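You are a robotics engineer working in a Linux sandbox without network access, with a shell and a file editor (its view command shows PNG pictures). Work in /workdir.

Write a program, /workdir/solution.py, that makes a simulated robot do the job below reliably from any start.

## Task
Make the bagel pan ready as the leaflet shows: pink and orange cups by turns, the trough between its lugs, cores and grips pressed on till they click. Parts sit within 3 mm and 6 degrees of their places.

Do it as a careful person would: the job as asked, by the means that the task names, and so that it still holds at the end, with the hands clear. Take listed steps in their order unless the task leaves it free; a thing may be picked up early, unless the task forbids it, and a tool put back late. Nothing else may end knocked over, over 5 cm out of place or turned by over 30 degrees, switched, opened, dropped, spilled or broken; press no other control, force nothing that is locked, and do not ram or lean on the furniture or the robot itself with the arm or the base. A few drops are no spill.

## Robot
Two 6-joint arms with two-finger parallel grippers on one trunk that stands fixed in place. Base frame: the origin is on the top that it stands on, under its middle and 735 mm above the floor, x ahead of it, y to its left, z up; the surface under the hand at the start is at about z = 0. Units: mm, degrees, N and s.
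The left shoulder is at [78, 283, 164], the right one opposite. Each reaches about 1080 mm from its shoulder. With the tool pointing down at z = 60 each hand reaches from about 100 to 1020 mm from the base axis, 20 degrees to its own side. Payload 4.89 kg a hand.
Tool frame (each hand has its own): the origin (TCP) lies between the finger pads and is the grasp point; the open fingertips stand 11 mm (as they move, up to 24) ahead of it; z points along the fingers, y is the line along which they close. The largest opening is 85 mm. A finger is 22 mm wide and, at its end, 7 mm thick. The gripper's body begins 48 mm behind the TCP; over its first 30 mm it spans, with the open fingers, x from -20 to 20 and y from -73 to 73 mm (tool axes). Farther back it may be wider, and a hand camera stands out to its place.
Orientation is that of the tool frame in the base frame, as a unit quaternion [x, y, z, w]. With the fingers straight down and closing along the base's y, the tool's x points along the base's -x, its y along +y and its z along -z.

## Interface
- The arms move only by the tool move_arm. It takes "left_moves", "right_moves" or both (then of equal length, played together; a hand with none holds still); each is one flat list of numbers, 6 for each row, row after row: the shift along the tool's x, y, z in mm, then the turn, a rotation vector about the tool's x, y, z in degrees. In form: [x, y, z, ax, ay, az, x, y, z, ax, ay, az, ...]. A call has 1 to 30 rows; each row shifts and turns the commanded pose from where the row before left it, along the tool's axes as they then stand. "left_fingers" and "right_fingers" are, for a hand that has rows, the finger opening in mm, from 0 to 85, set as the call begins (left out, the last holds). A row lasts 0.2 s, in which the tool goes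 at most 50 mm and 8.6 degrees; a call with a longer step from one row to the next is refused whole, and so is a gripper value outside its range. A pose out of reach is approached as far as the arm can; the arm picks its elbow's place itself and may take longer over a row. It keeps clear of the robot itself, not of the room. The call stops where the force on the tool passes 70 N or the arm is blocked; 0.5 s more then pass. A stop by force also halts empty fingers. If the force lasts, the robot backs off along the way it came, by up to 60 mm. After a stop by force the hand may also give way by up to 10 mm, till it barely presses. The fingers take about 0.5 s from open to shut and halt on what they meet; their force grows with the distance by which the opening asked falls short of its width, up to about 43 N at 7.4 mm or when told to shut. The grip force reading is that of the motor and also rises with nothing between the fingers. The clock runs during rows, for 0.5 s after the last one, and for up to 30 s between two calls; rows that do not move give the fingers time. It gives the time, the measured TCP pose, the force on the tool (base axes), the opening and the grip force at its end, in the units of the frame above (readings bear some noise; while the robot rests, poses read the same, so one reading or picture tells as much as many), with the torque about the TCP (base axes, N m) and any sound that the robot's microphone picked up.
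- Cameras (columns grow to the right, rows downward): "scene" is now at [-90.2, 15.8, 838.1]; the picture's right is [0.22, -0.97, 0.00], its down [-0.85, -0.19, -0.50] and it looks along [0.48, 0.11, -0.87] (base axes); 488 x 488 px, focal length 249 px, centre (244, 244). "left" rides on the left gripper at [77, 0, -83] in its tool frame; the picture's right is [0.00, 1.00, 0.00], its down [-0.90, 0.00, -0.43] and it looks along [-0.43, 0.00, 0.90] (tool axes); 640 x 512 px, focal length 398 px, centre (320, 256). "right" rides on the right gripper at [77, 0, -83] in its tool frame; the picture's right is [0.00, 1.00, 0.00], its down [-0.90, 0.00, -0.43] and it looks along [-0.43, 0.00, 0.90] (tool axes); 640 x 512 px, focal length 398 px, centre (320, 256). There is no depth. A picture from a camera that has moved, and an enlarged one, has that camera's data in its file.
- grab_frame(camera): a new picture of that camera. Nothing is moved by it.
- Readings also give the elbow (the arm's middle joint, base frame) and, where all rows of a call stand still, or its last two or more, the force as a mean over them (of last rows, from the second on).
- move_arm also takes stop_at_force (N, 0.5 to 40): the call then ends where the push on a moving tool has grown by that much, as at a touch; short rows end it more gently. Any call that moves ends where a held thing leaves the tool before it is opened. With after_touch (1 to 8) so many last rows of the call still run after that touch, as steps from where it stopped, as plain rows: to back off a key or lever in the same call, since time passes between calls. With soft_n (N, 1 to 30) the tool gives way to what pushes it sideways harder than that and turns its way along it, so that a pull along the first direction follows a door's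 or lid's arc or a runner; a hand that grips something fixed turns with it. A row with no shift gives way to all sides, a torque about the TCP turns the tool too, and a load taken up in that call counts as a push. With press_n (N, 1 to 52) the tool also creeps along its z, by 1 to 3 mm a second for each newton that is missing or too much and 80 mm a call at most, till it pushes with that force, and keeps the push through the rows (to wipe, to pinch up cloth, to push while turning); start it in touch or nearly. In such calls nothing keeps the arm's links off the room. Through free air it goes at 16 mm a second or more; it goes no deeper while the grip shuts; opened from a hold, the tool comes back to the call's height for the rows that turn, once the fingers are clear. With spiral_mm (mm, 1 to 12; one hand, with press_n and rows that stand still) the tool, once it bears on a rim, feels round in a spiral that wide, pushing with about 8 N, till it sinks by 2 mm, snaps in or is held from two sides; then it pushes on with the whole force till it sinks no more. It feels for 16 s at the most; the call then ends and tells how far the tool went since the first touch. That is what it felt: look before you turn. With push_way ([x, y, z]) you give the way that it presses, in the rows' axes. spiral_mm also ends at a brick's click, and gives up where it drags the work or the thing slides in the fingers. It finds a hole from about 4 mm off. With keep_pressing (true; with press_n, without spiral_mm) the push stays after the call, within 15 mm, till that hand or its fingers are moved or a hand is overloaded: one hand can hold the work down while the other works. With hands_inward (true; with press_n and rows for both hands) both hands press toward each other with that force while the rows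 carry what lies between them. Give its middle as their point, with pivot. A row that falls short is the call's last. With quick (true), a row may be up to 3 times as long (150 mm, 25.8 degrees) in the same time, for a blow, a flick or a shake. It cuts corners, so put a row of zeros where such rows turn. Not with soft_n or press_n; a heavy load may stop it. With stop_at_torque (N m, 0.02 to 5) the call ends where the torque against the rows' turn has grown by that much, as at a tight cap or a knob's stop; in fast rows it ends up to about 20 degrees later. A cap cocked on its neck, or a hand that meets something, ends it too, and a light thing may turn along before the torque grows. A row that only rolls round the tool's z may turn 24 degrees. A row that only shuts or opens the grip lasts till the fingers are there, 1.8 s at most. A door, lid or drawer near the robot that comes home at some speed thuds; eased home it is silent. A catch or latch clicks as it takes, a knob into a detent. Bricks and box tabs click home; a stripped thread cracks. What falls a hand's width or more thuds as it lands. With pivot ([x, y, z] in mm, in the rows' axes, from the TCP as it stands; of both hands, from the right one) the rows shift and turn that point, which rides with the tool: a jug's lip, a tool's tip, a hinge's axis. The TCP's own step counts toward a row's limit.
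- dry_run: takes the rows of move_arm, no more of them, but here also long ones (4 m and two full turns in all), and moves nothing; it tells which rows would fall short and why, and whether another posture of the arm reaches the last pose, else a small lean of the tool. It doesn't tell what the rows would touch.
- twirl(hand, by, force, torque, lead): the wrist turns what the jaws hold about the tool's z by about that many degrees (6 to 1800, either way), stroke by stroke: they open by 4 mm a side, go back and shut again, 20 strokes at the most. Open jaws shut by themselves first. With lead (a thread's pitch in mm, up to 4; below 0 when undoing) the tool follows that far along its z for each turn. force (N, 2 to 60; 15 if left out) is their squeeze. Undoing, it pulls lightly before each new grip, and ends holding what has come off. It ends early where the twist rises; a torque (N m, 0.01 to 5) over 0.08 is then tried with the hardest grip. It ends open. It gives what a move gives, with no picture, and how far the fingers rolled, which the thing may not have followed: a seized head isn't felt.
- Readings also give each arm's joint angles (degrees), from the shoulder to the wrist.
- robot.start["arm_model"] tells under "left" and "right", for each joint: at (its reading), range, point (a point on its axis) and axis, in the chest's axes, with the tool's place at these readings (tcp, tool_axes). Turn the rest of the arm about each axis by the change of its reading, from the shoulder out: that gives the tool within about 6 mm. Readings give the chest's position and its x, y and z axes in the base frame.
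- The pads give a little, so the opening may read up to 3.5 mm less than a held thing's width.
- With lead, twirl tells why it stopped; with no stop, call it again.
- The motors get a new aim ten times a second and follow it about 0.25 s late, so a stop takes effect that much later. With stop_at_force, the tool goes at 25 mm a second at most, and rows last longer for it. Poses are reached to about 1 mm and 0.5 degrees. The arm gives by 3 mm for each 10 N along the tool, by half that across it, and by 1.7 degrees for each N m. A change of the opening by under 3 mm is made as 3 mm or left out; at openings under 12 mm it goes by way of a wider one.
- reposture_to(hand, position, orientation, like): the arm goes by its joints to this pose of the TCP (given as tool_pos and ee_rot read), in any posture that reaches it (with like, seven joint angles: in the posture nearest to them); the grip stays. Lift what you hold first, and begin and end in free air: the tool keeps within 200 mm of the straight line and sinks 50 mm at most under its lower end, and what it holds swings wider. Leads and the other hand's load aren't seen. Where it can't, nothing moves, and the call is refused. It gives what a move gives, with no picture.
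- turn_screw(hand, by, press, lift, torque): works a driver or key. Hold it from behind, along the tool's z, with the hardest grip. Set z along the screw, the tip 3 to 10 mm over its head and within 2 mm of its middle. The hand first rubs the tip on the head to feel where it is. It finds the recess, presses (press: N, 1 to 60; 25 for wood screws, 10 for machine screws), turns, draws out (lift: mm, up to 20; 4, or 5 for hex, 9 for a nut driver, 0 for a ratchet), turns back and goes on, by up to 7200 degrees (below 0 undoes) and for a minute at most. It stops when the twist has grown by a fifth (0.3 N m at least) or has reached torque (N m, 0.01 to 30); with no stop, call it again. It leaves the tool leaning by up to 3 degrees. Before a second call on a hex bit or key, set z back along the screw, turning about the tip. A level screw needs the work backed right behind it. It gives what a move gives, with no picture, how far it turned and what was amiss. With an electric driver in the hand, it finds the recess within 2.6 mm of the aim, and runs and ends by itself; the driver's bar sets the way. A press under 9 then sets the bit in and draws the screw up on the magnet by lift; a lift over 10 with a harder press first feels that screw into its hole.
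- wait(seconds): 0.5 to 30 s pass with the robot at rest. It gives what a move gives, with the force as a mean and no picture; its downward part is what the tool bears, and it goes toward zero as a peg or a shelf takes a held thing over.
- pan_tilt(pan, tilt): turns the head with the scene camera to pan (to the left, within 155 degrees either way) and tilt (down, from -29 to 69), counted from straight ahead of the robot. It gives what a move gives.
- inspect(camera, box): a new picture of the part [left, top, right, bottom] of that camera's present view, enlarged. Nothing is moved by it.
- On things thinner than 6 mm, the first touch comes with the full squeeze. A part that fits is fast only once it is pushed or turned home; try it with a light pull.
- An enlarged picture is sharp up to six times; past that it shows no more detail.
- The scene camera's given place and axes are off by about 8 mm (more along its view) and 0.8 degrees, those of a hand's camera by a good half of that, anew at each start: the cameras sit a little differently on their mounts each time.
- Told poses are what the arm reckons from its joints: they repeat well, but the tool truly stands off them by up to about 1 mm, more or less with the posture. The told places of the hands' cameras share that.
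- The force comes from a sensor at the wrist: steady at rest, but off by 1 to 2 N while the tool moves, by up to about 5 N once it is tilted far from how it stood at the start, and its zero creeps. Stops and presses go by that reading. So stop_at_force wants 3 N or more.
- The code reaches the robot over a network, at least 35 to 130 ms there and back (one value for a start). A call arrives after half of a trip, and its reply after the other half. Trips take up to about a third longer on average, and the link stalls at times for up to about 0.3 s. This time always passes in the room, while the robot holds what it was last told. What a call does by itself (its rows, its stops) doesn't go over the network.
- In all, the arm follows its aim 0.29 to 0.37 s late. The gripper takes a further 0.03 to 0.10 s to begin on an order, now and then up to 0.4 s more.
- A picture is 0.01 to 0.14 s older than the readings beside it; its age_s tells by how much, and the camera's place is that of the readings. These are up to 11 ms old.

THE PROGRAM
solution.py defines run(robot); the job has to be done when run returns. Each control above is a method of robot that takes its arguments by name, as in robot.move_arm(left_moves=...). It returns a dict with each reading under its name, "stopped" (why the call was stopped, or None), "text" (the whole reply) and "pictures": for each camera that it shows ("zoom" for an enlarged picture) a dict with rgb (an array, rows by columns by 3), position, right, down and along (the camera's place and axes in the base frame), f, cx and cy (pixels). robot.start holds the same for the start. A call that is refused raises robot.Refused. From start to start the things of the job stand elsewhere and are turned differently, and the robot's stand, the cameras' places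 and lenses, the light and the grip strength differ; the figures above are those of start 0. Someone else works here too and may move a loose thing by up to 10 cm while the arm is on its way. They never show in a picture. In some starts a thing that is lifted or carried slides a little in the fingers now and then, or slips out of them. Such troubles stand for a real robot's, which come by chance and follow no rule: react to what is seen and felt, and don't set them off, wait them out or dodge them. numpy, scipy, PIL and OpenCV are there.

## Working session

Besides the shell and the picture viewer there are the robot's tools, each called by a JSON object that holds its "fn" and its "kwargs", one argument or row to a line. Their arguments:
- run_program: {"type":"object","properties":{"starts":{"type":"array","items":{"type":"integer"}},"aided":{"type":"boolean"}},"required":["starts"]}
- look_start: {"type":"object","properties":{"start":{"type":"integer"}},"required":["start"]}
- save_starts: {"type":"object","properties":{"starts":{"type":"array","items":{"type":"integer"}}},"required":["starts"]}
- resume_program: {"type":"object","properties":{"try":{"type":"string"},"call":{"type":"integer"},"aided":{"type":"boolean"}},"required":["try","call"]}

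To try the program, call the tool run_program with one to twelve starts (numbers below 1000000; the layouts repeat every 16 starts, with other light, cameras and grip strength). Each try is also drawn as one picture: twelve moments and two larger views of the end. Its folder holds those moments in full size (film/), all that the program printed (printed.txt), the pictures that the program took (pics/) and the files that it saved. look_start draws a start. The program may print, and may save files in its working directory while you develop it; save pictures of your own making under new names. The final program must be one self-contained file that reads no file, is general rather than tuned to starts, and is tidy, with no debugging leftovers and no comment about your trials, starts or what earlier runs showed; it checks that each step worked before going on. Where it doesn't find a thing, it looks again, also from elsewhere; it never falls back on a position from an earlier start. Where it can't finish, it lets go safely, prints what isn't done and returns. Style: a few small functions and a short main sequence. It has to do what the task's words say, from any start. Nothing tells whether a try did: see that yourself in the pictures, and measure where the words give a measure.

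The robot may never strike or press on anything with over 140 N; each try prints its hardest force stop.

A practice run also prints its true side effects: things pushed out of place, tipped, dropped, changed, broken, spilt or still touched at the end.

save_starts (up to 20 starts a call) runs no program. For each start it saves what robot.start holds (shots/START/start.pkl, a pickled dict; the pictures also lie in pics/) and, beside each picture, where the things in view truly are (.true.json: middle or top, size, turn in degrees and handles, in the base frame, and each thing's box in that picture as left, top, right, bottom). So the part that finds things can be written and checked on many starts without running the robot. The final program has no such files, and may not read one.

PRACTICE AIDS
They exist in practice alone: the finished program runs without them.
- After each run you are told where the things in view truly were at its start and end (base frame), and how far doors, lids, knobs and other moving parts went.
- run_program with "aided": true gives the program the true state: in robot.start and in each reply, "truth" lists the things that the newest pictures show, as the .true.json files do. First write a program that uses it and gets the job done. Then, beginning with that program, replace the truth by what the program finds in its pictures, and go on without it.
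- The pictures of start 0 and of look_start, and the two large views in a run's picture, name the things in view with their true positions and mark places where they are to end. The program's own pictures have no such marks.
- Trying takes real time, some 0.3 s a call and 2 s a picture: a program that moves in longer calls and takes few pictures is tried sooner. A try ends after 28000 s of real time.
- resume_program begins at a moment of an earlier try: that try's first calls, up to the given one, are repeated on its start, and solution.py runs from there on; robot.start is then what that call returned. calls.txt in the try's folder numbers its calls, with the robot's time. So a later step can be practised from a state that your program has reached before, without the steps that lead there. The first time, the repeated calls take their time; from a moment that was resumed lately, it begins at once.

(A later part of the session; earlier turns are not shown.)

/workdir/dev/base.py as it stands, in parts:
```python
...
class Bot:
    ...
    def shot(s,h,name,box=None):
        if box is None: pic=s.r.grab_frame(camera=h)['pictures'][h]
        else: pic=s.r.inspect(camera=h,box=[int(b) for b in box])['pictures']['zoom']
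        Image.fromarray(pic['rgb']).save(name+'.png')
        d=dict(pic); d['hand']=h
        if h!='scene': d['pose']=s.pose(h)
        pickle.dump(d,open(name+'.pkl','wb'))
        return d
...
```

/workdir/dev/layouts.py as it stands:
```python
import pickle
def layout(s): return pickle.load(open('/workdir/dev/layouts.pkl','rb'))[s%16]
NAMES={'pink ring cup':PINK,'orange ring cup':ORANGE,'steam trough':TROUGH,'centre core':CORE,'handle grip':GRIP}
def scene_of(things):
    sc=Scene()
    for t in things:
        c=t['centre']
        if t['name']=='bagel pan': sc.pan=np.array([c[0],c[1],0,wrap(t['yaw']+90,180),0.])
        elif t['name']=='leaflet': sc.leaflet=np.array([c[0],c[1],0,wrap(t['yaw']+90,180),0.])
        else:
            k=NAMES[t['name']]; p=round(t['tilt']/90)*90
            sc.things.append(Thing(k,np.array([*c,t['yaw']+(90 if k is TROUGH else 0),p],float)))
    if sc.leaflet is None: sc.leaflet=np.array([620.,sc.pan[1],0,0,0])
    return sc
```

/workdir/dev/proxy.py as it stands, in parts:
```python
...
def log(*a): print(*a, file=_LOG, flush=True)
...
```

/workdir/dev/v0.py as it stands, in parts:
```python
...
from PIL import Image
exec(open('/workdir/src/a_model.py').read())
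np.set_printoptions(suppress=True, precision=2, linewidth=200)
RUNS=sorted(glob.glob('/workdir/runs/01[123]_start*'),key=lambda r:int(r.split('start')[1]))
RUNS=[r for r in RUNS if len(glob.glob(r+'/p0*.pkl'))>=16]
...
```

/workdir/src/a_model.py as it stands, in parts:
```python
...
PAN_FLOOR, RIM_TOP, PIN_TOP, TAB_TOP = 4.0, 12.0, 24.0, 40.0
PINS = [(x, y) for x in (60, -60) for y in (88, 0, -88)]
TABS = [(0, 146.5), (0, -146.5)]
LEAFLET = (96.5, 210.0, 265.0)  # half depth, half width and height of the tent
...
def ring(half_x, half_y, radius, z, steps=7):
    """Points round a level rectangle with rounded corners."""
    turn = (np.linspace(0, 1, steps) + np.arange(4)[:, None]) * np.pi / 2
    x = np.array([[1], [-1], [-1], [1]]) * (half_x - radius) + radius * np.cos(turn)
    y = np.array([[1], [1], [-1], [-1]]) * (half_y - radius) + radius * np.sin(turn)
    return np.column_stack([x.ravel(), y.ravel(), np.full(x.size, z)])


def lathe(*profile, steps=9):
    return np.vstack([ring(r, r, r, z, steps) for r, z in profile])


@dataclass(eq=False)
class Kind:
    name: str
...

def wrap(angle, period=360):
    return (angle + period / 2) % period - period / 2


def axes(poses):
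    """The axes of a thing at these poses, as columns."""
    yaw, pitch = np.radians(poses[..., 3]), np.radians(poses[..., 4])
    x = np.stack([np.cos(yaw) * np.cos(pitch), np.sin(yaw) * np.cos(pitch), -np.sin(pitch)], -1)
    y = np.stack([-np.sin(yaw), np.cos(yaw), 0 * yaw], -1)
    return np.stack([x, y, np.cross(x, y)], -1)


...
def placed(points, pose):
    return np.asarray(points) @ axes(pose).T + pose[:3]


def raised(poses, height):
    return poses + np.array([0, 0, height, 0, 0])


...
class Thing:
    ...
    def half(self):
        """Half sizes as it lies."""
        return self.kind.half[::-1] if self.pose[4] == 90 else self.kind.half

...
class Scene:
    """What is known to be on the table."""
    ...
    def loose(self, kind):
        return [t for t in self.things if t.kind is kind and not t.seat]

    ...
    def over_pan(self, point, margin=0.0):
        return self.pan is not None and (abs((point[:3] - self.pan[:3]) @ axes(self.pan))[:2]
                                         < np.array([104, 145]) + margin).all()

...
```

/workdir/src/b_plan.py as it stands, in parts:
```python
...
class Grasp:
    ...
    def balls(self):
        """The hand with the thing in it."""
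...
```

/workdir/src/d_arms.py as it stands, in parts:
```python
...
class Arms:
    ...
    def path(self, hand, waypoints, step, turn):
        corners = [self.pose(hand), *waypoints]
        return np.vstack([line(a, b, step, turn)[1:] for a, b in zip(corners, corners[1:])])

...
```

View /workdir/pics/a.png

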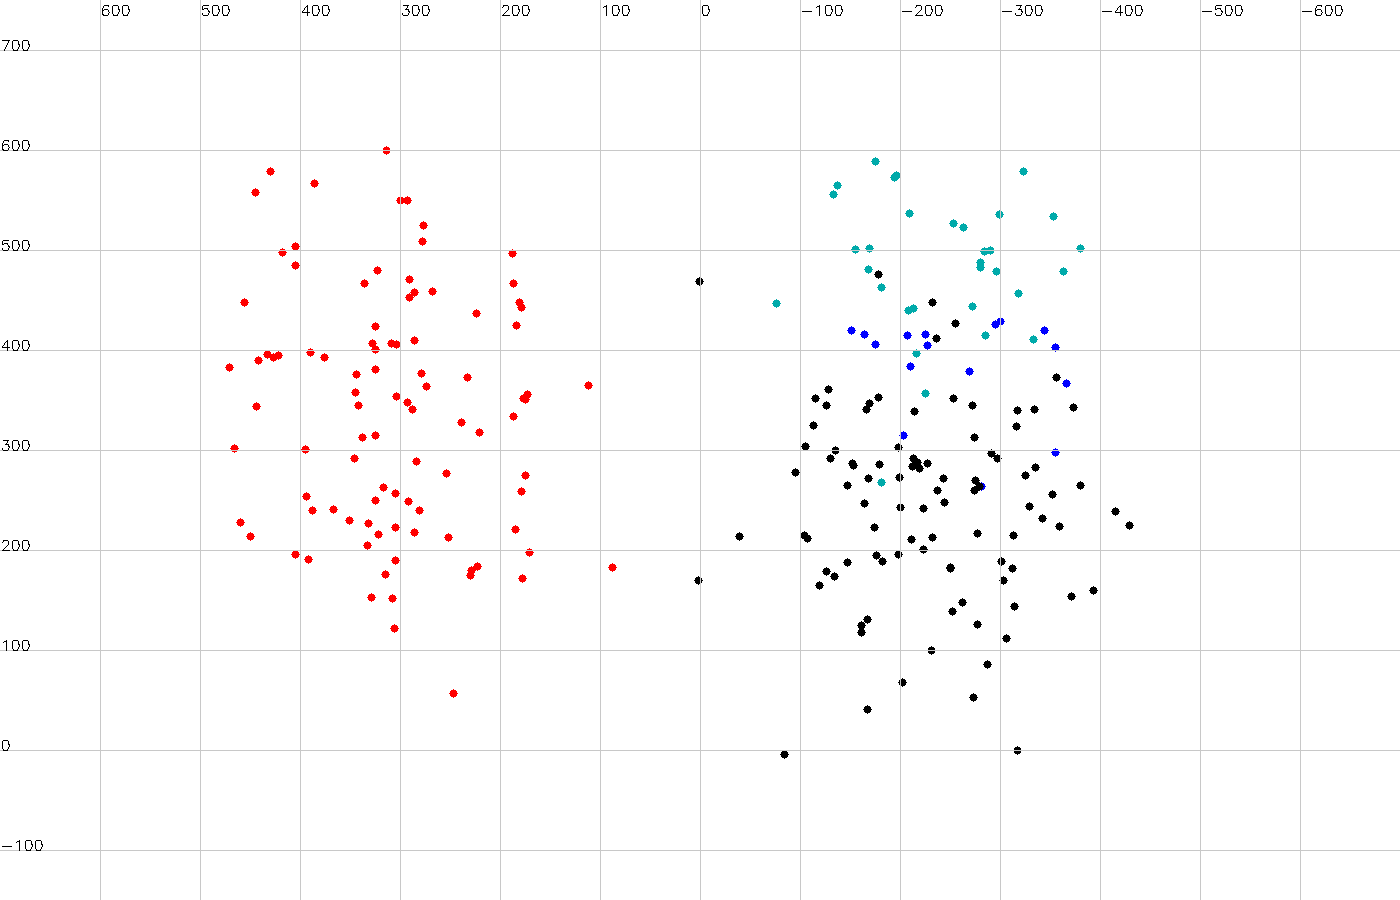

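```bash
cd /workdir && python - <<'EOF'
s=open('src/a_model.py').read()
old=s[s.index('@dataclass(eq=False)\nclass Kind'):s.index('def wrap(')]
new='''WOOD, CREAM, GREY, ROSE, RUST, TEAL, SCREENED = range(7)
# The logarithms of red and of blue over green, less those of the wood, and the mix of colours that shows an edge best.
HUES = np.array([[0, 0], [-0.13, 0.15], [-0.185, 0.28], [0.33, 0.48], [0.62, -0.3], [-0.85, 0.2]], np.float32)
CONTRASTS = {CREAM: (-0.6, 0.6, 0.6), GREY: (-1, 0, 1), ROSE: (0.6, -1, 0.4), RUST: (0.6, -1, 0.4),
             TEAL: (-0.6, 1, -0.4)}


@dataclass(eq=False)
class Kind:
    name: str
    hue: int
    half: tuple  # half sizes; z is up when it is fitted
    outline: np.ndarray  # points whose hull is its silhouette
    pitches: tuple  # the ways in which it can rest
    hold: float  # height above its base at which the pads take it
    seats: list  # x, y, height of its base and yaw, in the pan's frame
    squeeze: float = 0.0  # opening asked for to hold it
    clicks: bool = False

    @property
    def round(self):
        return self.half[0] == self.half[1]


PAN_OUTLINE = ring(103.8, 144.8, 18, 10.2)
CUP = ((31.5, 31.5, 12), lathe((24.0, -12), (31.5, 10), (31.5, 12), steps=13), (0, 180), 21)
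TROUGH = Kind("trough", GREY, (14, 60, 12), ring(14, 60, 5, 12), (0,), 19, [(0, 0, PAN_FLOOR, 0)])
PINK = Kind("pink cup", ROSE, *CUP, [(*p, PAN_FLOOR, 0) for p in PINS[1::2]], 54)
ORANGE = Kind("orange cup", RUST, *CUP, [(*p, PAN_FLOOR, 0) for p in PINS[::2]], 54)
CORE = Kind("core", CREAM, (9.5, 9.5, 17), lathe((9.5, -17), (9.5, 0), (9, 11.3), (7.5, 15.1), (4.1, 17.1), steps=7),
            (0, 90), 25, [(*p, 8.3, 0) for p in PINS], clicks=True)
GRIP = Kind("grip", TEAL, (9, 31, 13),
            np.vstack([ring(5 + r, 27 + r, r, s * (9 + h), 4)
                       for r, h in ((4, 0), (3.5, 2), (2, 3.5), (0, 4)) for s in (1, -1)]),
            (0, 90, 180), 19, [(*p, 22, 90) for p in TABS], clicks=True)
KINDS = (TROUGH, PINK, ORANGE, CORE, GRIP)  # in the leaflet's order


'''
open('src/a_model.py','w').write(s.replace(old,new))
EOF
cat > src/c_vision.py <<'EOF'

# ---------------------------------------------------------------- seeing


def camera_axes(shot):
    return np.array([shot["right"], shot["down"], shot["along"]], float).T


def told_mount(shot, tool_position):
    """A camera's place on its hand as the robot tells it: a shift from the TCP and a turn, in its own axes."""
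    return np.array([*((shot["position"] - tool_position) @ camera_axes(shot)), 0, 0, 0])


class Picture:
    """What a hand's camera saw, with the hue of each pixel."""

    def __init__(self, shot, tool_position, mount, screens):
        self.shot, self.tool_position, self.screens = shot, tool_position, screens
        self.centre = np.array([shot["cx"], shot["cy"]]) - 0.5
        self.remount(mount)
        rgb = shot["rgb"].astype(np.float32)
        smooth = np.log(cv2.GaussianBlur(rgb, (0, 0), 1.0) + 4)
        chroma = smooth[..., ::2] - smooth[..., 1:2]
        screened = self.behind(screens)
        wooden = (abs(chroma - [0.16, -0.33]) < [0.13, 0.2]).all(-1) & ~screened
        wood = np.median(chroma[wooden], 0) if wooden.mean() > 0.01 else np.array([0.16, -0.26])
        self.hues = np.argmin([((chroma - np.float32(wood) - hue) ** 2).sum(-1) for hue in HUES], 0).astype(np.uint8)
        self.hues[screened] = SCREENED
        self.rgb = rgb * np.exp(np.insert([0.16, -0.26] - wood, 1, 0)).astype(np.float32)

    def remount(self, mount):
        self.eye = self.tool_position + camera_axes(self.shot) @ mount[:3]
        self.turn = camera_axes(self.shot) @ Rotation.from_rotvec(mount[3:], degrees=True).as_matrix()

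    def project(self, points):
        seen = (points - self.eye) @ self.turn
        return self.centre + self.shot["f"] * seen[..., :2] / np.maximum(seen[..., 2:], 1)

    def rays(self, pixels):
        slopes = (pixels - self.centre) / self.shot["f"]
        rays = np.concatenate([slopes, np.ones_like(slopes[..., :1])], -1) @ self.turn.T
        return rays / np.linalg.norm(rays, axis=-1, keepdims=True)

    def on_level(self, pixels, z):
        rays = self.rays(pixels)
        return self.eye + rays * (z - self.eye[2]) / np.minimum(rays[..., 2:], -0.01)

    def scale(self, point):
        """Pixels to a millimetre at this point."""
        return self.shot["f"] / max((point[:3] - self.eye) @ self.turn[:, 2], 1)

    def behind(self, balls):
        """The pixels that these balls cover."""
        rows, columns = self.shot["rgb"].shape[:2]
        rays = self.rays(np.stack(np.meshgrid(np.arange(1.5, columns, 4), np.arange(1.5, rows, 4)), -1))
        centres, radii = balls[:, :3] - self.eye, 1.1 * balls[:, 3] + 1
        distances = np.linalg.norm(centres, axis=1)
        apart = distances > radii + 25
        covered = (rays @ centres[apart].T > np.sqrt(distances[apart] ** 2 - radii[apart] ** 2)).any(-1)
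        return cv2.resize(covered.astype(np.uint8), (columns, rows), interpolation=cv2.INTER_NEAREST) > 0

    def silhouette(self, points, margin=0.0):
        """The pixels within so many mm of the hull of these points."""
        mask = np.zeros(self.hues.shape, np.uint8)
        hull = cv2.convexHull(np.round(self.project(points)).astype(np.int32))
        cv2.fillConvexPoly(mask, hull, 1)
        if margin:
            cv2.polylines(mask, [hull], True, 1, int(np.clip(2 * margin * self.scale(points.mean(0)), 1, 60)))
        return mask > 0

    def screen(self, points, margin):
        """Leaves what these points enclose out of all further looking."""
        self.hues[self.silhouette(points, margin)] = SCREENED

    def hues_at(self, pixels):
        size = np.array(self.hues.shape[::-1])
        columns, rows = np.moveaxis(np.clip(np.round(pixels), 0, size - 1).astype(int), -1, 0)
        return np.where(((pixels > 0) & (pixels < size - 1)).all(-1), self.hues[rows, columns], SCREENED)

    def colours_at(self, pixels):
        return cv2.remap(self.rgb, pixels.astype(np.float32), None, cv2.INTER_LINEAR, borderMode=cv2.BORDER_REPLICATE)


class Edges:
    """The edges that a picture shows within reach (in mm) of the outline of some points."""

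    def __init__(self, picture, hue, points, reach):
        self.picture = picture
        pixels = picture.project(points)
        starts = cv2.convexHull(pixels.astype(np.float32), returnPoints=False).ravel()
        ends = np.roll(starts, -1)
        sides = pixels[ends] - pixels[starts]
        lengths = np.linalg.norm(sides, axis=1) + 1e-9
        marks = np.append(0, np.cumsum(np.minimum(lengths, 800)))
        along = np.interp(np.arange(0.5, marks[-1], np.clip(marks[-1] / 80, 2, 7)), marks, np.arange(len(marks)))
        side, unit = along.astype(int), np.eye(len(points))
        blend = unit[starts[side]] * (1 - along % 1)[:, None] + unit[ends[side]] * (along % 1)[:, None]
        normals, places = (sides[:, ::-1] * [1, -1] / lengths[:, None])[side], picture.project(blend @ points)
        reach = np.clip(reach * picture.scale(points.mean(0)), 2, 40)
        steps = np.arange(-reach - 2, reach + 2.1, 0.5)
        lines = places[:, None] + steps[:, None] * normals[:, None]
        colours, hues = picture.colours_at(lines), picture.hues_at(lines)
        fall = -2 * gaussian_filter1d(colours @ CONTRASTS[hue], 2, order=1, mode="nearest") / (colours.mean((1, 2))[:, None] + 10)
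        best = 4 + np.argmax((fall * (1 - 0.5 * (steps / reach) ** 2))[:, 4:-4], 1)
        before, peak, after = (fall[np.arange(len(best)), best + k] for k in (-1, 0, 1))
        offsets = steps[best] + 0.25 * np.clip((after - before) / (2 * peak - before - after + 1e-9), -1, 1)
        self.open = (hues != SCREENED).all(1)
        found = self.open & (peak > 0.025) & (peak >= np.maximum(before, after))
        self.blend, self.normals = blend[found], normals[found]
        self.places = places[found] + offsets[found, None] * self.normals

    def misses(self, points):
        return ((self.picture.project(self.blend @ points) - self.places) * self.normals).sum(1)


def fit(pictures, hue, shape, spread, reaches):
    """The change, of about this spread, that lays the outline of shape(change) on the pictures' edges; then how
    much of the outline is in view, and how much of that lies on an edge."""
    change, unit = np.zeros(len(spread)), np.eye(len(spread))
    for reach in reaches:
        edges = [Edges(picture, hue, shape(change), reach) for picture in pictures]

        def misses(tried):
            points = shape(tried)
            return np.concatenate([e.misses(points) for e in edges] + [tried / spread])
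        now, step = misses(change), np.zeros(len(spread))
        slopes = np.column_stack([100 * (misses(change + 0.01 * row) - now) for row in unit])
        for width in (8, 4, 2, 1.4, 1, 0.7, 0.7):
            weighted = slopes.T / (1 + ((now + slopes @ step) / width) ** 2)
            step = -np.linalg.solve(weighted @ slopes, weighted @ now)
        change = change + step
    in_view = np.concatenate([e.open for e in edges])
    return change, in_view.mean(), np.exp(-0.5 * misses(change)[:-len(spread)] ** 2).sum() / max(in_view.sum(), 1)


def slid(pose, change):
    """A pose after a shift over the table and a turn."""
    return pose + np.array([change[0], change[1], 0, change[2], 0])


def search(pictures, hues, inside, outside, grid):
    """The level pose in a grid of x, y and yaw that best has these hues at the points inside, and wood outside."""
    best, points = None, np.vstack([inside, outside])
    votes = np.zeros((2, SCREENED + 1))
    votes[0, hues], votes[0, WOOD], votes[1, WOOD], votes[1, hues] = 1, -1, 1, -1
    which = (np.arange(len(points)) >= len(inside)).astype(int)
    for _ in range(3):
        poses = np.insert(np.stack(np.meshgrid(*grid), -1).reshape(-1, 3), [2, 3], 0, 1)
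        scores = np.zeros(len(poses))
        for part in np.array_split(np.arange(len(poses)), len(poses) // 3000 + 1):
            spots = points @ axes(poses[part]).transpose(0, 2, 1) + poses[part, None, :3]
            scores[part] = sum(votes[which, p.hues_at(p.project(spots))].mean(1) for p in pictures)
        best = poses[scores.argmax()]
        grid = [value + np.linspace(-1, 1, 7) * (steps[1] - steps[0]) for value, steps in zip(best[[0, 1, 3]], grid)]
    return best, scores.max()


def leaflet_outline(pose):
    depth, width, height = LEAFLET
    return placed([[x, y, z] for x, z in ((-depth, 0), (depth, 0), (0, height)) for y in (-width, width)], pose)


def find_leaflet(pictures):
    depth, width, height = LEAFLET
    face = [[depth * (z / height - 1), y, z] for z in (5, 15, 40) for y in np.linspace(4 - width, width - 4, 7)]
    face += [[depth * (z / height - 1), side * (width - 4), z] for z in (10, 20, 30, 50) for side in (1, -1)]
    table = [[-depth - gap, y, 0] for gap in (5, 15) for y in np.linspace(-width, width, 7)]
    table += [[x - depth, side * (width + gap), 0] for x in (4, 12, 20) for gap in (6, 18, 40) for side in (1, -1)]
    pose, score = search(pictures, [CREAM, GREY], face, table,
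                         [np.arange(380.0, 800, 14), np.arange(-350.0, 350, 20), np.arange(-24.0, 25, 4)])
    return pose if score > 0.5 else None


def find_pan(pictures):
    inside = np.vstack([ring(95, 136, 60, 8, 3), ring(97, 138, 18, 8, 2), ring(100, 141, 45, 8, 2)])
    outside = np.vstack([ring(114, 155, 70, 8, 3), ring(112, 153, 25, 8, 2), ring(108, 149, 50, 8, 2)])
    pose, score = search(pictures, [GREY], inside, outside,
                         [np.arange(110.0, 640, 16), np.arange(-400.0, 400, 16), np.arange(-90.0, 90, 7.5)])
    return pose if score > 0.3 else None


def fit_pan(pictures, pose, reaches):
    change, in_view, on_edges = fit(pictures, GREY, lambda c: placed(PAN_OUTLINE, slid(pose, c)), (0.7, 0.7, 0.3), reaches)
    return slid(pose, change), in_view, on_edges


def calibrate(pictures, mount, pan):
    """A camera's true mount and the pan's pose, from several views of the pan, and how well these agree."""
    def shape(change):
        for picture in pictures:
            picture.remount(mount + change[3:9])
        return placed(PAN_OUTLINE, raised(slid(pan, change), change[9]))
    change, _, on_edges = fit(pictures, GREY, shape, (5, 5, 1, 2, 2, 6, 0.4, 0.4, 0.4, 0.2), (14, 9, 5, 2, 2))
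    return mount + change[3:9], slid(pan, change), on_edges


def guesses(picture, scene, kind, evidence, blob):
    """Rough poses of a thing that would cover much of a blob and little else, the likeliest first."""
    left, top, width, height = cv2.boundingRect(blob.astype(np.uint8))
    middle = np.array([left + width / 2, top + height / 2])
    ground = PAN_FLOOR * scene.over_pan(picture.on_level(middle, 15))
    zoom = min(1, 0.8 / picture.scale(picture.on_level(middle, 15)))
    margin = int(max(kind.half) * picture.scale(picture.on_level(middle, 15))) + 2
    window = np.pad(evidence, margin)[top:top + height + 2 * margin, left:left + width + 2 * margin]
    window = cv2.resize(window, None, fx=zoom, fy=zoom, interpolation=cv2.INTER_AREA)
    found = []
    for pitch in kind.pitches:
        z = ground + kind.half[0 if pitch == 90 else 2]
        for yaw in [0] if kind.round and pitch != 90 else np.arange(-90, 90, 10):
            pose = np.array([*picture.on_level(middle, z), yaw, pitch])
            corners = zoom * (picture.project(placed(kind.outline, pose)) - middle)
            anchor = np.ceil(abs(corners).max(0)).astype(int)
            kernel = np.zeros(2 * anchor[::-1] + 1, np.float32)
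            cv2.fillConvexPoly(kernel, cv2.convexHull(np.round(16 * (corners + anchor)).astype(np.int32)), 1, shift=4)
            _, score, _, place = cv2.minMaxLoc(cv2.filter2D(window, -1, kernel, borderType=cv2.BORDER_CONSTANT))
            pose[:3] = picture.on_level((np.array(place) + 0.5) / zoom - 0.5 + [left - margin, top - margin], z)
            found.append((score, pose))
    found.sort(key=lambda guess: -guess[0])
    best = [next(pose for _, pose in found if pose[4] == pitch) for pitch in kind.pitches]
    return best + [pose + [0, 0, 0, 180, 0] for pose in best if pose[4] == 90]


def slot_evidence(picture, pose):
    """Above 0 if a grip at this pose shows its dark slot, below 0 if it should but does not."""
    facing = -axes(pose)[:, 2] @ (picture.eye - pose[:3]) / np.linalg.norm(picture.eye - pose[:3])
    lines = placed([[[x, y, -13] for y in np.linspace(-20, 20, 9)] for x in np.linspace(-5, 5, 21)], pose)
    across = np.median(picture.colours_at(picture.project(lines))[..., 1], 1)
    darkest = 4 + np.argmin(across[4:-4])
    depth = min(across[:darkest].max(), across[darkest:].max()) / (across[darkest] + 1)
    return np.clip(4 * (depth - 1.2), -1, 1) * (facing > 0.2)


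def refine(picture, kind, pose, reaches=(6, 3, 1.5)):
    """The pose nearby at which a resting thing fits the picture best, and how well: about 0.8 if it is there."""
    change, in_view, on_edges = fit([picture], kind.hue, lambda c: placed(kind.outline, slid(pose, c)), (8, 8, 15), reaches)
    pose = slid(pose, change)
    hues = picture.hues[picture.silhouette(placed(kind.outline, pose))]
    own = (hues == kind.hue).sum() / max((hues != SCREENED).sum(), 1)
    return pose, (in_view > 0.6) * on_edges * min(1.0, own / 0.7)


def sightings(picture, scene, kind):
    """Poses of the loose things of a kind that the picture shows, each with how well it fits."""
    evidence = np.float32(picture.hues == kind.hue) - (picture.hues == WOOD)
    for thing in scene.things:
        if thing.seat and thing.kind is kind:
            evidence[picture.silhouette(placed(kind.outline, thing.pose), 3)] = 0
    if kind is TROUGH and scene.pan is not None:
        evidence[picture.silhouette(placed(ring(104, 148, 18, 10), scene.pan), 3)] = 0
    count, blobs, stats, middles = cv2.connectedComponentsWithStats(
        cv2.morphologyEx((evidence > 0).astype(np.uint8), cv2.MORPH_OPEN, np.ones((4, 4))))
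    for number in range(1, count):
        spot = picture.on_level(middles[number], 15)
        usual = 4 * kind.half[0] * kind.half[1] * picture.scale(spot) ** 2
        if not (0.4 * usual < stats[number, 4] < 8 * usual and -90 < spot[0] < 750 and abs(spot[1]) < 650):
            continue
        blob = blobs == number
        while blob.sum() > 0.4 * usual:
            fits = [refine(picture, kind, pose) for pose in guesses(picture, scene, kind, evidence * (blob | (evidence < 0)), blob)]
            pose, quality = max(fits, key=lambda f: f[1] + (0.1 * slot_evidence(picture, f[0]) if kind is GRIP else 0) - 1e-4 * f[0][4])
            covered = picture.silhouette(placed(kind.outline, pose), 2)
            if quality < 0.2 or (blob & covered).sum() < 0.3 * usual:
                break
            yield pose, quality, fits
            blob &= ~covered
EOF
cat > dev/v4.py <<'EOF'
exec(open('/workdir/dev/v0.py').read()); exec(open('dev/layouts.py').read()); exec(open('src/c_vision.py').read())
cal=pickle.load(open('dev/cal.pkl','rb'))
def load(f,mount=None):
    d=pickle.load(open(f,'rb')); sh=dict(d['shot'],rgb=np.array(Image.open(f[:-3]+'png').convert('RGB')))
    p=Picture(sh,d['measured'][0],d['mount'] if mount is None else mount,d['screens']); p.d=d; p.file=f; return p
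def show(p):
    col=np.array([[150,110,60],[255,255,200],[110,110,130],[255,100,220],[255,60,0],[0,200,200],[0,0,0]],np.uint8)
    return (p.shot['rgb']*.5+col[p.hues]*.5).astype(np.uint8)
if __name__=='__main__':
  for r in RUNS:
    T=scene_of(layout(int(r.split('start')[1]))); t0=time.time()
    ps=[load(f) for f in sorted(glob.glob(r+'/p0*.pkl'))]; t1=time.time()
    lf=find_leaflet([ps[0],ps[8]]); t2=time.time()
    for p in ps: p.screen(leaflet_outline(lf),8)
    pan=find_pan([ps[i] for i in (0,1,8,9)]); t3=time.time()
    e=pan-T.pan; e[3]=wrap(e[3],180)
    print(r[-7:],'leaflet',(lf-T.leaflet)[[0,1,3]],'pan',e[[0,1,3]],f'{t1-t0:.1f} {t2-t1:.1f} {t3-t2:.1f}')
    for hand,v in (('left',ps[4:8]),('right',ps[12:])):
        m,q,on=calibrate(v,v[0].d['mount'],pan); x=cal[r,hand]
        print('    ',hand,m-x[:6],q[:2]-x[6:8],round(wrap(q[3]-x[9],180),2),'vs truth',round(wrap(q[3]-T.pan[3],180),2),round(on,2))
EOF
python dev/v4.py
```

```text
_start2 leaflet [3.56 3.33 1.33] pan [-2.33  0.22 -0.33] 1.1 0.1 0.5
     left [ 1.25  1.26 -0.07  0.25 -0.17 -0.25] [-0.05 -0.12] 0.13 vs truth -0.49 0.71
     right [-0.75 -0.03 -0.91 -0.04  0.2  -0.52] [ 0.05 -0.11] 0.47 vs truth -0.68 0.77
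_start3 leaflet [-8.11 -5.33 -0.44] pan [-5.33 -4.78  0.5 ] 1.1 0.1 0.5
     left [-0.08  0.6   0.24  0.14  0.02 -0.1 ] [-0.04 -0.15] 0.1 vs truth -0.11 0.75
     right [-0.57  0.33  0.26  0.09  0.14 -0.14] [-0.06 -0.14] 0.19 vs truth -0.43 0.77
start16 leaflet [-4.   -2.11  0.11] pan [-20.67   9.78   9.83] 1.1 0.1 0.5
     left [ 0.5  -0.01 -0.24  0.03 -0.16  0.36] [-0.07 -0.25] -0.39 vs truth -0.54 0.75
     right [ 2.88 16.25  6.22  3.51 -0.04 -0.96] [-15.8   10.17] 9.46 vs truth 8.62 0.09
start17 leaflet [ 4.89 -4.33 -1.22] pan [-0.11 -2.78 -0.83] 1.0 0.1 0.5
     left [ 0.29  0.43  0.33  0.08 -0.06  0.13] [0.1  0.07] -0.17 vs truth -0.78 0.75
     right [ 0.32  0.51  0.76  0.09 -0.13  0.65] [0.25 0.08] -0.7 vs truth -0.68 0.81
start18 leaflet [-2.67 -5.56 -2.22] pan [-0.56 -1.56 -0.33] 1.1 0.1 0.5
     left [ 1.69  0.41 -0.23  0.08 -0.35  0.37] [0.13 0.05] -0.49 vs truth 0.24 0.77
     right [ 0.94  0.3   0.57  0.08 -0.28  0.85] [0.16 0.01] -0.95 vs truth -0.32 0.74
start19 leaflet [2.78 1.33 0.89] pan [-1.78  2.33  0.5 ] 1.1 0.1 0.5
     left [-0.    0.99  0.28  0.2   0.04 -0.27] [-0.01 -0.19] 0.3 vs truth -0.21 0.8
     right [ 1.67  0.43 -0.17  0.06 -0.43  0.77] [ 0.08 -0.28] -0.83 vs truth 0.45 0.79
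start20 leaflet [1.78 2.11 0.33] pan [3.11 1.78 1.67] 1.0 0.1 0.5
     left [ 0.35  0.11 -0.01  0.06 -0.15  0.49] [-0.01 -0.1 ] -0.52 vs truth 0.5 0.78
     right [-0.23  0.56  0.23  0.12  0.06 -0.11] [ 0.08 -0.05] 0.1 vs truth 0.07 0.82
start21 leaflet [ 2.67  1.44 -0.11] pan [ 1.89  2.33 -0.67] 1.1 0.1 0.5
     left [ 0.82 -0.2   0.09 -0.04 -0.31  1.08] [ 0.15 -0.24] -1.19 vs truth -0.04 0.76
     right [ 0.76  0.31 -0.06  0.09 -0.2   0.38] [-0.05 -0.09] -0.44 vs truth -0.01 0.78
start22 leaflet [ 0.11 -5.11  0.89] pan [-1.56 -5.44  0.  ] 1.1 0.1 0.4
     left [ 0.54  0.13  0.15  0.06 -0.2   0.63] [-0.06 -0.05] -0.66 vs truth -0.19 0.82
     right [ 1.26  0.07 -0.02  0.01 -0.23 -0.03] [ 0.  -0.2] -0.01 vs truth -0.66 0.76
start23 leaflet [-4.67  0.22  0.  ] pan [-4.89 -0.56 -0.5 ] 1.1 0.1 0.5
     left [ 0.47  0.06  0.03  0.01 -0.16  0.51] [ 0.14 -0.07] -0.6 vs truth -0.52 0.7
     right [ 0.93  0.5   0.    0.09 -0.36  1.25] [-0.   -0.08] -1.34 vs truth 0.07 0.76
start24 leaflet [ 2.    1.78 -0.56] pan [0.11 3.22 0.  ] 1.1 0.1 0.5
     left [ 0.    0.67 -0.04  0.14 -0.01  0.04] [ 0.11 -0.12] -0.08 vs truth -0.68 0.76
     right [ 0.54  0.29  0.1   0.1  -0.12  0.15] [-0.03 -0.11] -0.16 vs truth -0.48 0.79
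start25 leaflet [-3.44  1.89 -1.  ] pan [-0.44 -0.11  1.  ] 1.1 0.1 0.5
     left [-0.73  0.12  0.38  0.05  0.14  0.01] [0.07 0.02] 0.02 vs truth -0.26 0.75
     right [-0.26  0.64  0.26  0.12  0.1  -0.32] [ 0.17 -0.15] 0.33 vs truth -0.22 0.72
start26 leaflet [-1.56 -7.78 -0.89] pan [ 0.89 -8.33 -0.33] 1.1 0.1 0.5
     left [-0.15  0.32 -0.03  0.07  0.02 -0.13] [ 0.02 -0.2 ] 0.21 vs truth -0.26 0.8
     right [-0.52  0.82 -0.41  0.13  0.07  0.03] [ 0.15 -0.22] 0.04 vs truth -0.44 0.82
start27 leaflet [6.   1.67 0.33] pan [-1.11 -2.    1.67] 1.1 0.1 0.5
     left [ 0.22  0.11 -0.23  0.02 -0.21  0.98] [-0.12 -0.26] -0.96 vs truth 0.57 0.78
     right [ 0.58  1.32 -0.18  0.25 -0.17  0.59] [-0.02  0.01] -0.59 vs truth 0.23 0.84
start28 leaflet [-0.67  0.67 -0.11] pan [-0.11  2.33 -1.17] 1.1 0.1 0.5
     left [ 0.02  0.18 -0.09  0.02 -0.04  0.19] [ 0.01 -0.26] -0.16 vs truth -0.19 0.79
     right [-0.37  0.01 -0.49  0.01  0.01  0.45] [-0.08 -0.24] -0.38 vs truth -0.17 0.7
start29 leaflet [ 1.11 -4.67  0.  ] pan [ 3.11 -4.44  1.  ] 1.1 0.1 0.5
     left [-0.31 -0.47 -0.17 -0.05  0.05 -0.06] [-0.04 -0.12] 0.14 vs truth 0.76 0.78
     right [ 0.17  0.26 -0.11  0.08 -0.02 -0.11] [0.11 0.  ] 0.2 vs truth 0.78 0.73
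start30 leaflet [-5.    2.11 -0.33] pan [ 0.44  2.67 -1.  ] 1.0 0.1 0.5
     left [ 0.4   0.45  0.02  0.1  -0.12  0.27] [0.01 0.04] -0.27 vs truth 0.6 0.84
     right [-0.64  0.72 -0.04  0.12  0.13 -0.2 ] [0.08 0.02] 0.25 vs truth -0.05 0.77
start31 leaflet [-3.   -3.44 -0.44] pan [-5.11 -1.44 -1.33] 1.0 0.1 0.5
     left [ 0.31  0.38  0.39  0.1  -0.12  0.4 ] [-0.04  0.02] -0.4 vs truth -0.53 0.8
     right [-0.09  0.84  0.13  0.2  -0.01  0.07] [-0.14  0.  ] -0.06 vs truth -0.35 0.81
```

```bash
cd /workdir && cat > dev/v5.py <<'EOF'
exec(open('/workdir/dev/v4.py').read().split("if __name__")[0])
import os
if not os.path.exists('dev/cal2.pkl'):
    c2={}
    for r in RUNS:
        fs=sorted(glob.glob(r+'/p0*.pkl'))
        for hand,ff in (('left',fs[4:8]),('right',fs[12:])):
            v=[load(f) for f in ff]
            for p in v: p.screen(leaflet_outline(p.d['leaflet']),10)
            pan=find_pan(v); m,q,on=calibrate(v,v[0].d['mount'],pan); c2[r,hand]=(m,q); print(r,hand,(pan-q)[[0,1,3]],round(on,2))
    pickle.dump(c2,open('dev/cal2.pkl','wb'))
c2=pickle.load(open('dev/cal2.pkl','rb'))
def job(r):
    T=scene_of(layout(int(r.split('start')[1]))); out=[]
    for f in sorted(glob.glob(r+'/p0*.pkl')):
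        hand=pickle.load(open(f,'rb'))['hand']; m,pan=c2[r,hand]; p=load(f,m); t0=time.process_time()
        p.screen(leaflet_outline(T.leaflet),12); sc=Scene(pan,T.leaflet); seen=set()
        for k in KINDS:
            for pose,q,fits in sightings(p,sc,k):
                t=min(T.loose(k),key=lambda t:np.linalg.norm(t.pose[:2]-pose[:2])); e=pose-t.pose
                e[3]=0 if k.round and t.pose[4]!=90 else wrap(e[3],360 if t.pose[4]==90 else 180); seen.add(t)
                out.append(dict(f=f,k=k.name,e=e,q=q,pose=pose,truth=t.pose,dist=np.linalg.norm(p.eye-pose[:3]),qs=[(a[4],round(b,2)) for a,b in fits],uv=p.project(pose[:3])))
        for t in T.things:
            if t not in seen:
                uv=p.project(placed(t.kind.outline*1.15,t.pose))
                if (p.hues_at(uv)!=SCREENED).all(): out.append(dict(f=f,k=t.kind.name,e=None,truth=t.pose,uv=uv.mean(0),dist=np.linalg.norm(p.eye-t.pose[:3])))
        out.append(dict(time=time.process_time()-t0))
    return out
if __name__=='__main__':
    from multiprocessing import Pool
    cv2.setNumThreads(1)
    A=sum(Pool(2).map(job,RUNS),[]); print('time',np.percentile([a['time'] for a in A if 'time' in a],[50,90,100])); A=[a for a in A if 'time' not in a]
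    pickle.dump(A,open('dev/det.pkl','wb')); tiles=[]
    for k in KINDS:
        B=[a for a in A if a['k']==k.name]; miss=[a for a in B if a['e'] is None]; B=[a for a in B if a['e'] is not None]
        bad=[a for a in B if np.linalg.norm(a['e'][:2])>3.5 or a['e'][4]!=0 or abs(a['e'][3])>12]; good=[a for a in B if not any(a is b for b in bad)]
        print(k.name,'good',len(good),'missed',len(miss),'bad',len(bad),'err',np.percentile([np.linalg.norm(a['e'][:2]) for a in good],[50,90,99]),'yaw',np.percentile([abs(a['e'][3]) for a in good],[50,90,99]),'q',np.percentile([a['q'] for a in good],[1,5,25,50]),'badq',np.sort([a['q'] for a in bad])[::-1][:25])
        for a in sorted(bad,key=lambda a:-a['q'])[:10]+miss[:10]:
            p=load(a['f'],c2[a['f'][:-9],pickle.load(open(a['f'],'rb'))['hand']][0]); ims=[]
            for im in (p.shot['rgb'].copy(),show(p)):
                u,v=a['uv'].astype(int); R=45 if k in(CORE,GRIP) else 90; im=np.pad(im,((200,200),(200,200),(0,0)))[v+200-R:v+200+R,u+200-R:u+200+R]; im=cv2.resize(im,(180,180),interpolation=cv2.INTER_CUBIC)
                if a['e'] is not None and ims: cv2.polylines(im,[cv2.convexHull(((p.project(placed(k.outline,a['pose']))-[u-R,v-R]+.5)*90/R).astype(np.int32))],True,(0,255,0))
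                ims.append(im)
            im=np.vstack(ims); cv2.putText(im,a['f'][-12:-4]+(' MISS' if a['e'] is None else f" q{a['q']:.2f}"),(2,12),0,.4,(255,255,0))
            if a['e'] is not None: cv2.putText(im,str(a['e'][[0,1,3,4]].round().astype(int)),(2,192),0,.4,(255,255,0))
            tiles.append(im)
    while len(tiles)%10: tiles.append(tiles[0]*0)
    Image.fromarray(np.vstack([np.hstack(tiles[i:i+10]) for i in range(0,min(len(tiles),50),10)])).save('pics/a.png')
EOF
OMP_NUM_THREADS=1 OPENBLAS_NUM_THREADS=1 python dev/v5.py
```

```text
/workdir/runs/011_start2 left [-1.79 -0.12  0.15] 0.71
/workdir/runs/011_start2 right [1.3  1.91 0.34] 0.76
/workdir/runs/011_start3 left [-0.07 -2.99 -1.04] 0.76
/workdir/runs/011_start3 right [-3.09 -0.6   0.93] 0.78
/workdir/runs/012_start16 left [-2.42  4.2   0.37] 0.73
/workdir/runs/012_start16 right [-0.39  2.53  1.38] 0.65Traceback (most recent call last):
  File "/workdir/dev/v5.py", line 9, in <module>
    for p in v: p.screen(leaflet_outline(p.d['leaflet']),10)
                         ~~~~~~~~~~~~~~~^^^^^^^^^^^^^^^^
  File "<string>", line 160, in leaflet_outline
  File "<string>", line 96, in placed
  File "<string>", line 84, in axes
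TypeError: 'NoneType' object is not subscriptable
```

View /workdir/pics/a.png

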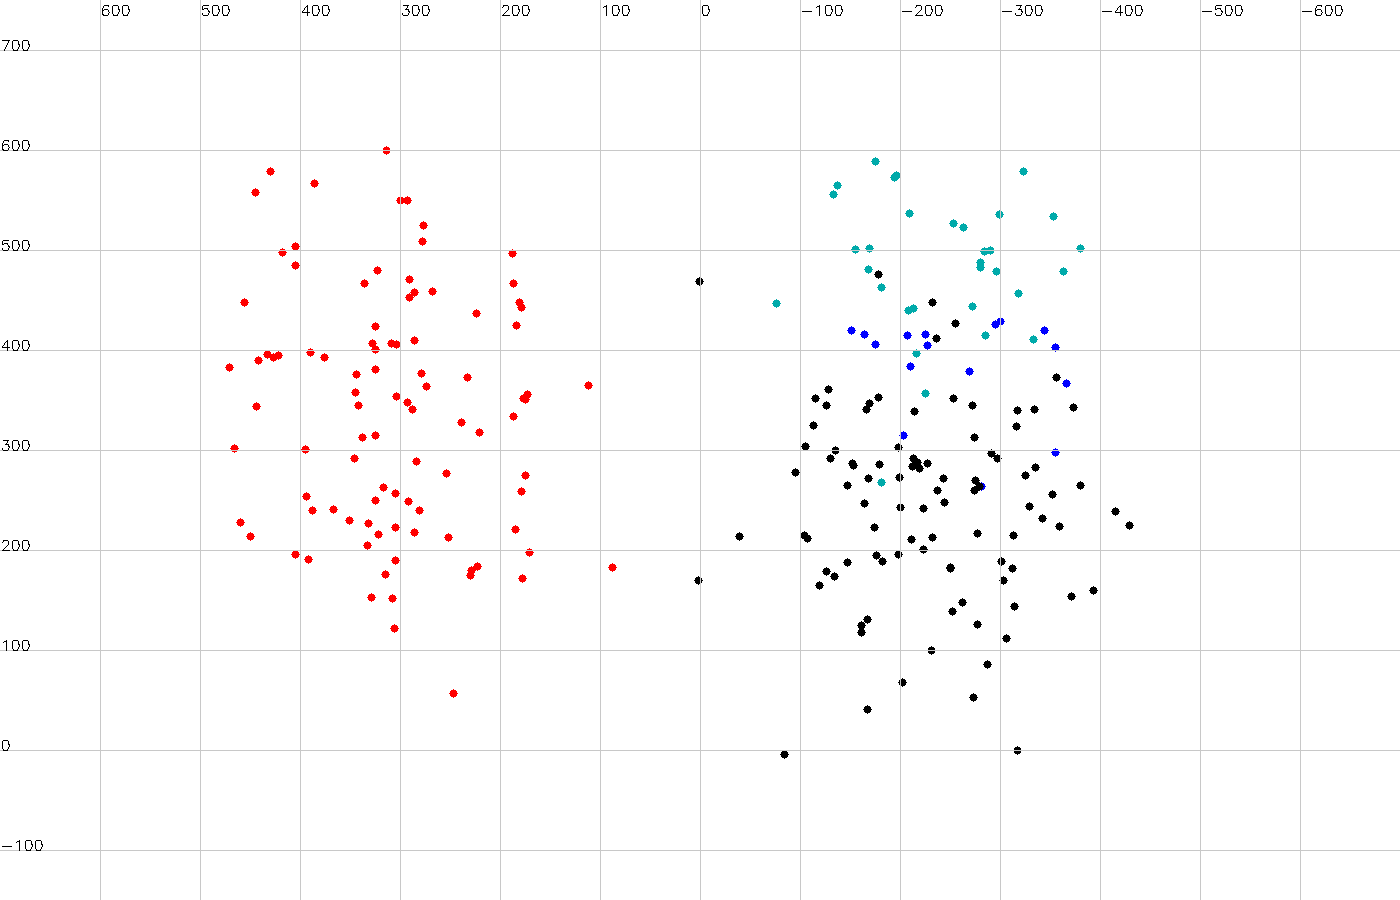

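```bash
cd /workdir && python - <<'EOF'
s=open('src/c_vision.py').read()
s=s.replace('''    return placed([[x, y, z] for x, z in ((-depth, 0), (depth, 0), (0, height)) for y in (-width, width)], pose)''',
'''    return placed([[depth * x, y, height * (1 - abs(x))] for x in np.linspace(-1, 1, 21)
                   for y in np.linspace(-width, width, 15)], pose)''')
s=s.replace('''        mask = np.zeros(self.hues.shape, np.uint8)
        hull = cv2.convexHull(np.round(self.project(points)).astype(np.int32))
        cv2.fillConvexPoly(mask, hull, 1)
        if margin:
            cv2.polylines(mask, [hull], True, 1, int(np.clip(2 * margin * self.scale(points.mean(0)), 1, 60)))
        return mask > 0''','''        mask, ahead = np.zeros(self.hues.shape, np.uint8), points[(points - self.eye) @ self.turn[:, 2] > 15]
        if len(ahead):
            hull = cv2.convexHull(np.round(self.project(ahead)).astype(np.int32))
            cv2.fillConvexPoly(mask, hull, 1)
            cv2.polylines(mask, [hull], True, 1, int(np.clip(2 * margin * self.scale(ahead.mean(0)), 1, 60)))
        return mask > 0''')
open('src/c_vision.py','w').write(s)
s=open('dev/v5.py').read()
s=s.replace("leaflet_outline(p.d['leaflet'])","leaflet_outline(scene_of(layout(int(r.split('start')[1]))).leaflet)").replace("; print(r,hand,(pan-q)[[0,1,3]],round(on,2))","; print(round(on,2),end=' ')")
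open('dev/v5.py','w').write(s)
EOF
export OMP_NUM_THREADS=1 OPENBLAS_NUM_THREADS=1; python dev/v5.py
```

```text
0.71 0.76 0.74 0.78 0.73 0.65 0.75 0.81 0.78 0.75 0.81 0.78 0.78 0.81 0.76 0.76 0.83 0.76 0.7 0.75 0.74 0.78 0.74 0.72 0.8 0.82 0.78 0.82 0.81 0.7 0.78 0.72 0.83 0.76 0.8 0.82 time [0.12 0.25 0.42]
trough good 49 missed 2 bad 4 err [0.96 2.04 2.82] yaw [0.39 0.95 1.51] q [0.26 0.35 0.49 0.57] badq [0.21 0.21 0.21 0.2 ]
pink cup good 183 missed 0 bad 4 err [1.12 2.28 2.92] yaw [0. 0. 0.] q [0.33 0.41 0.49 0.56] badq [0.68 0.34 0.33 0.27]
orange cup good 176 missed 0 bad 0 err [1.14 2.12 2.82] yaw [0. 0. 0.] q [0.32 0.4  0.53 0.59] badq []
core good 391 missed 3 bad 117 err [1.02 2.   2.79] yaw [0.   0.39 1.03] q [0.54 0.64 0.74 0.82] badq [0.92 0.81 0.74 0.74 0.73 0.72 0.72 0.7  0.69 0.68 0.65 0.65 0.6  0.58 0.51 0.46 0.45 0.45 0.42 0.41 0.41 0.38 0.38 0.37 0.37]
grip good 92 missed 0 bad 20 err [1.25 2.41 3.28] yaw [0.52 1.34 2.04] q [0.37 0.41 0.52 0.58] badq [0.68 0.64 0.63 0.62 0.6  0.58 0.54 0.54 0.54 0.52 0.5  0.48 0.47 0.46 0.46 0.44 0.44 0.43 0.39 0.37]
```

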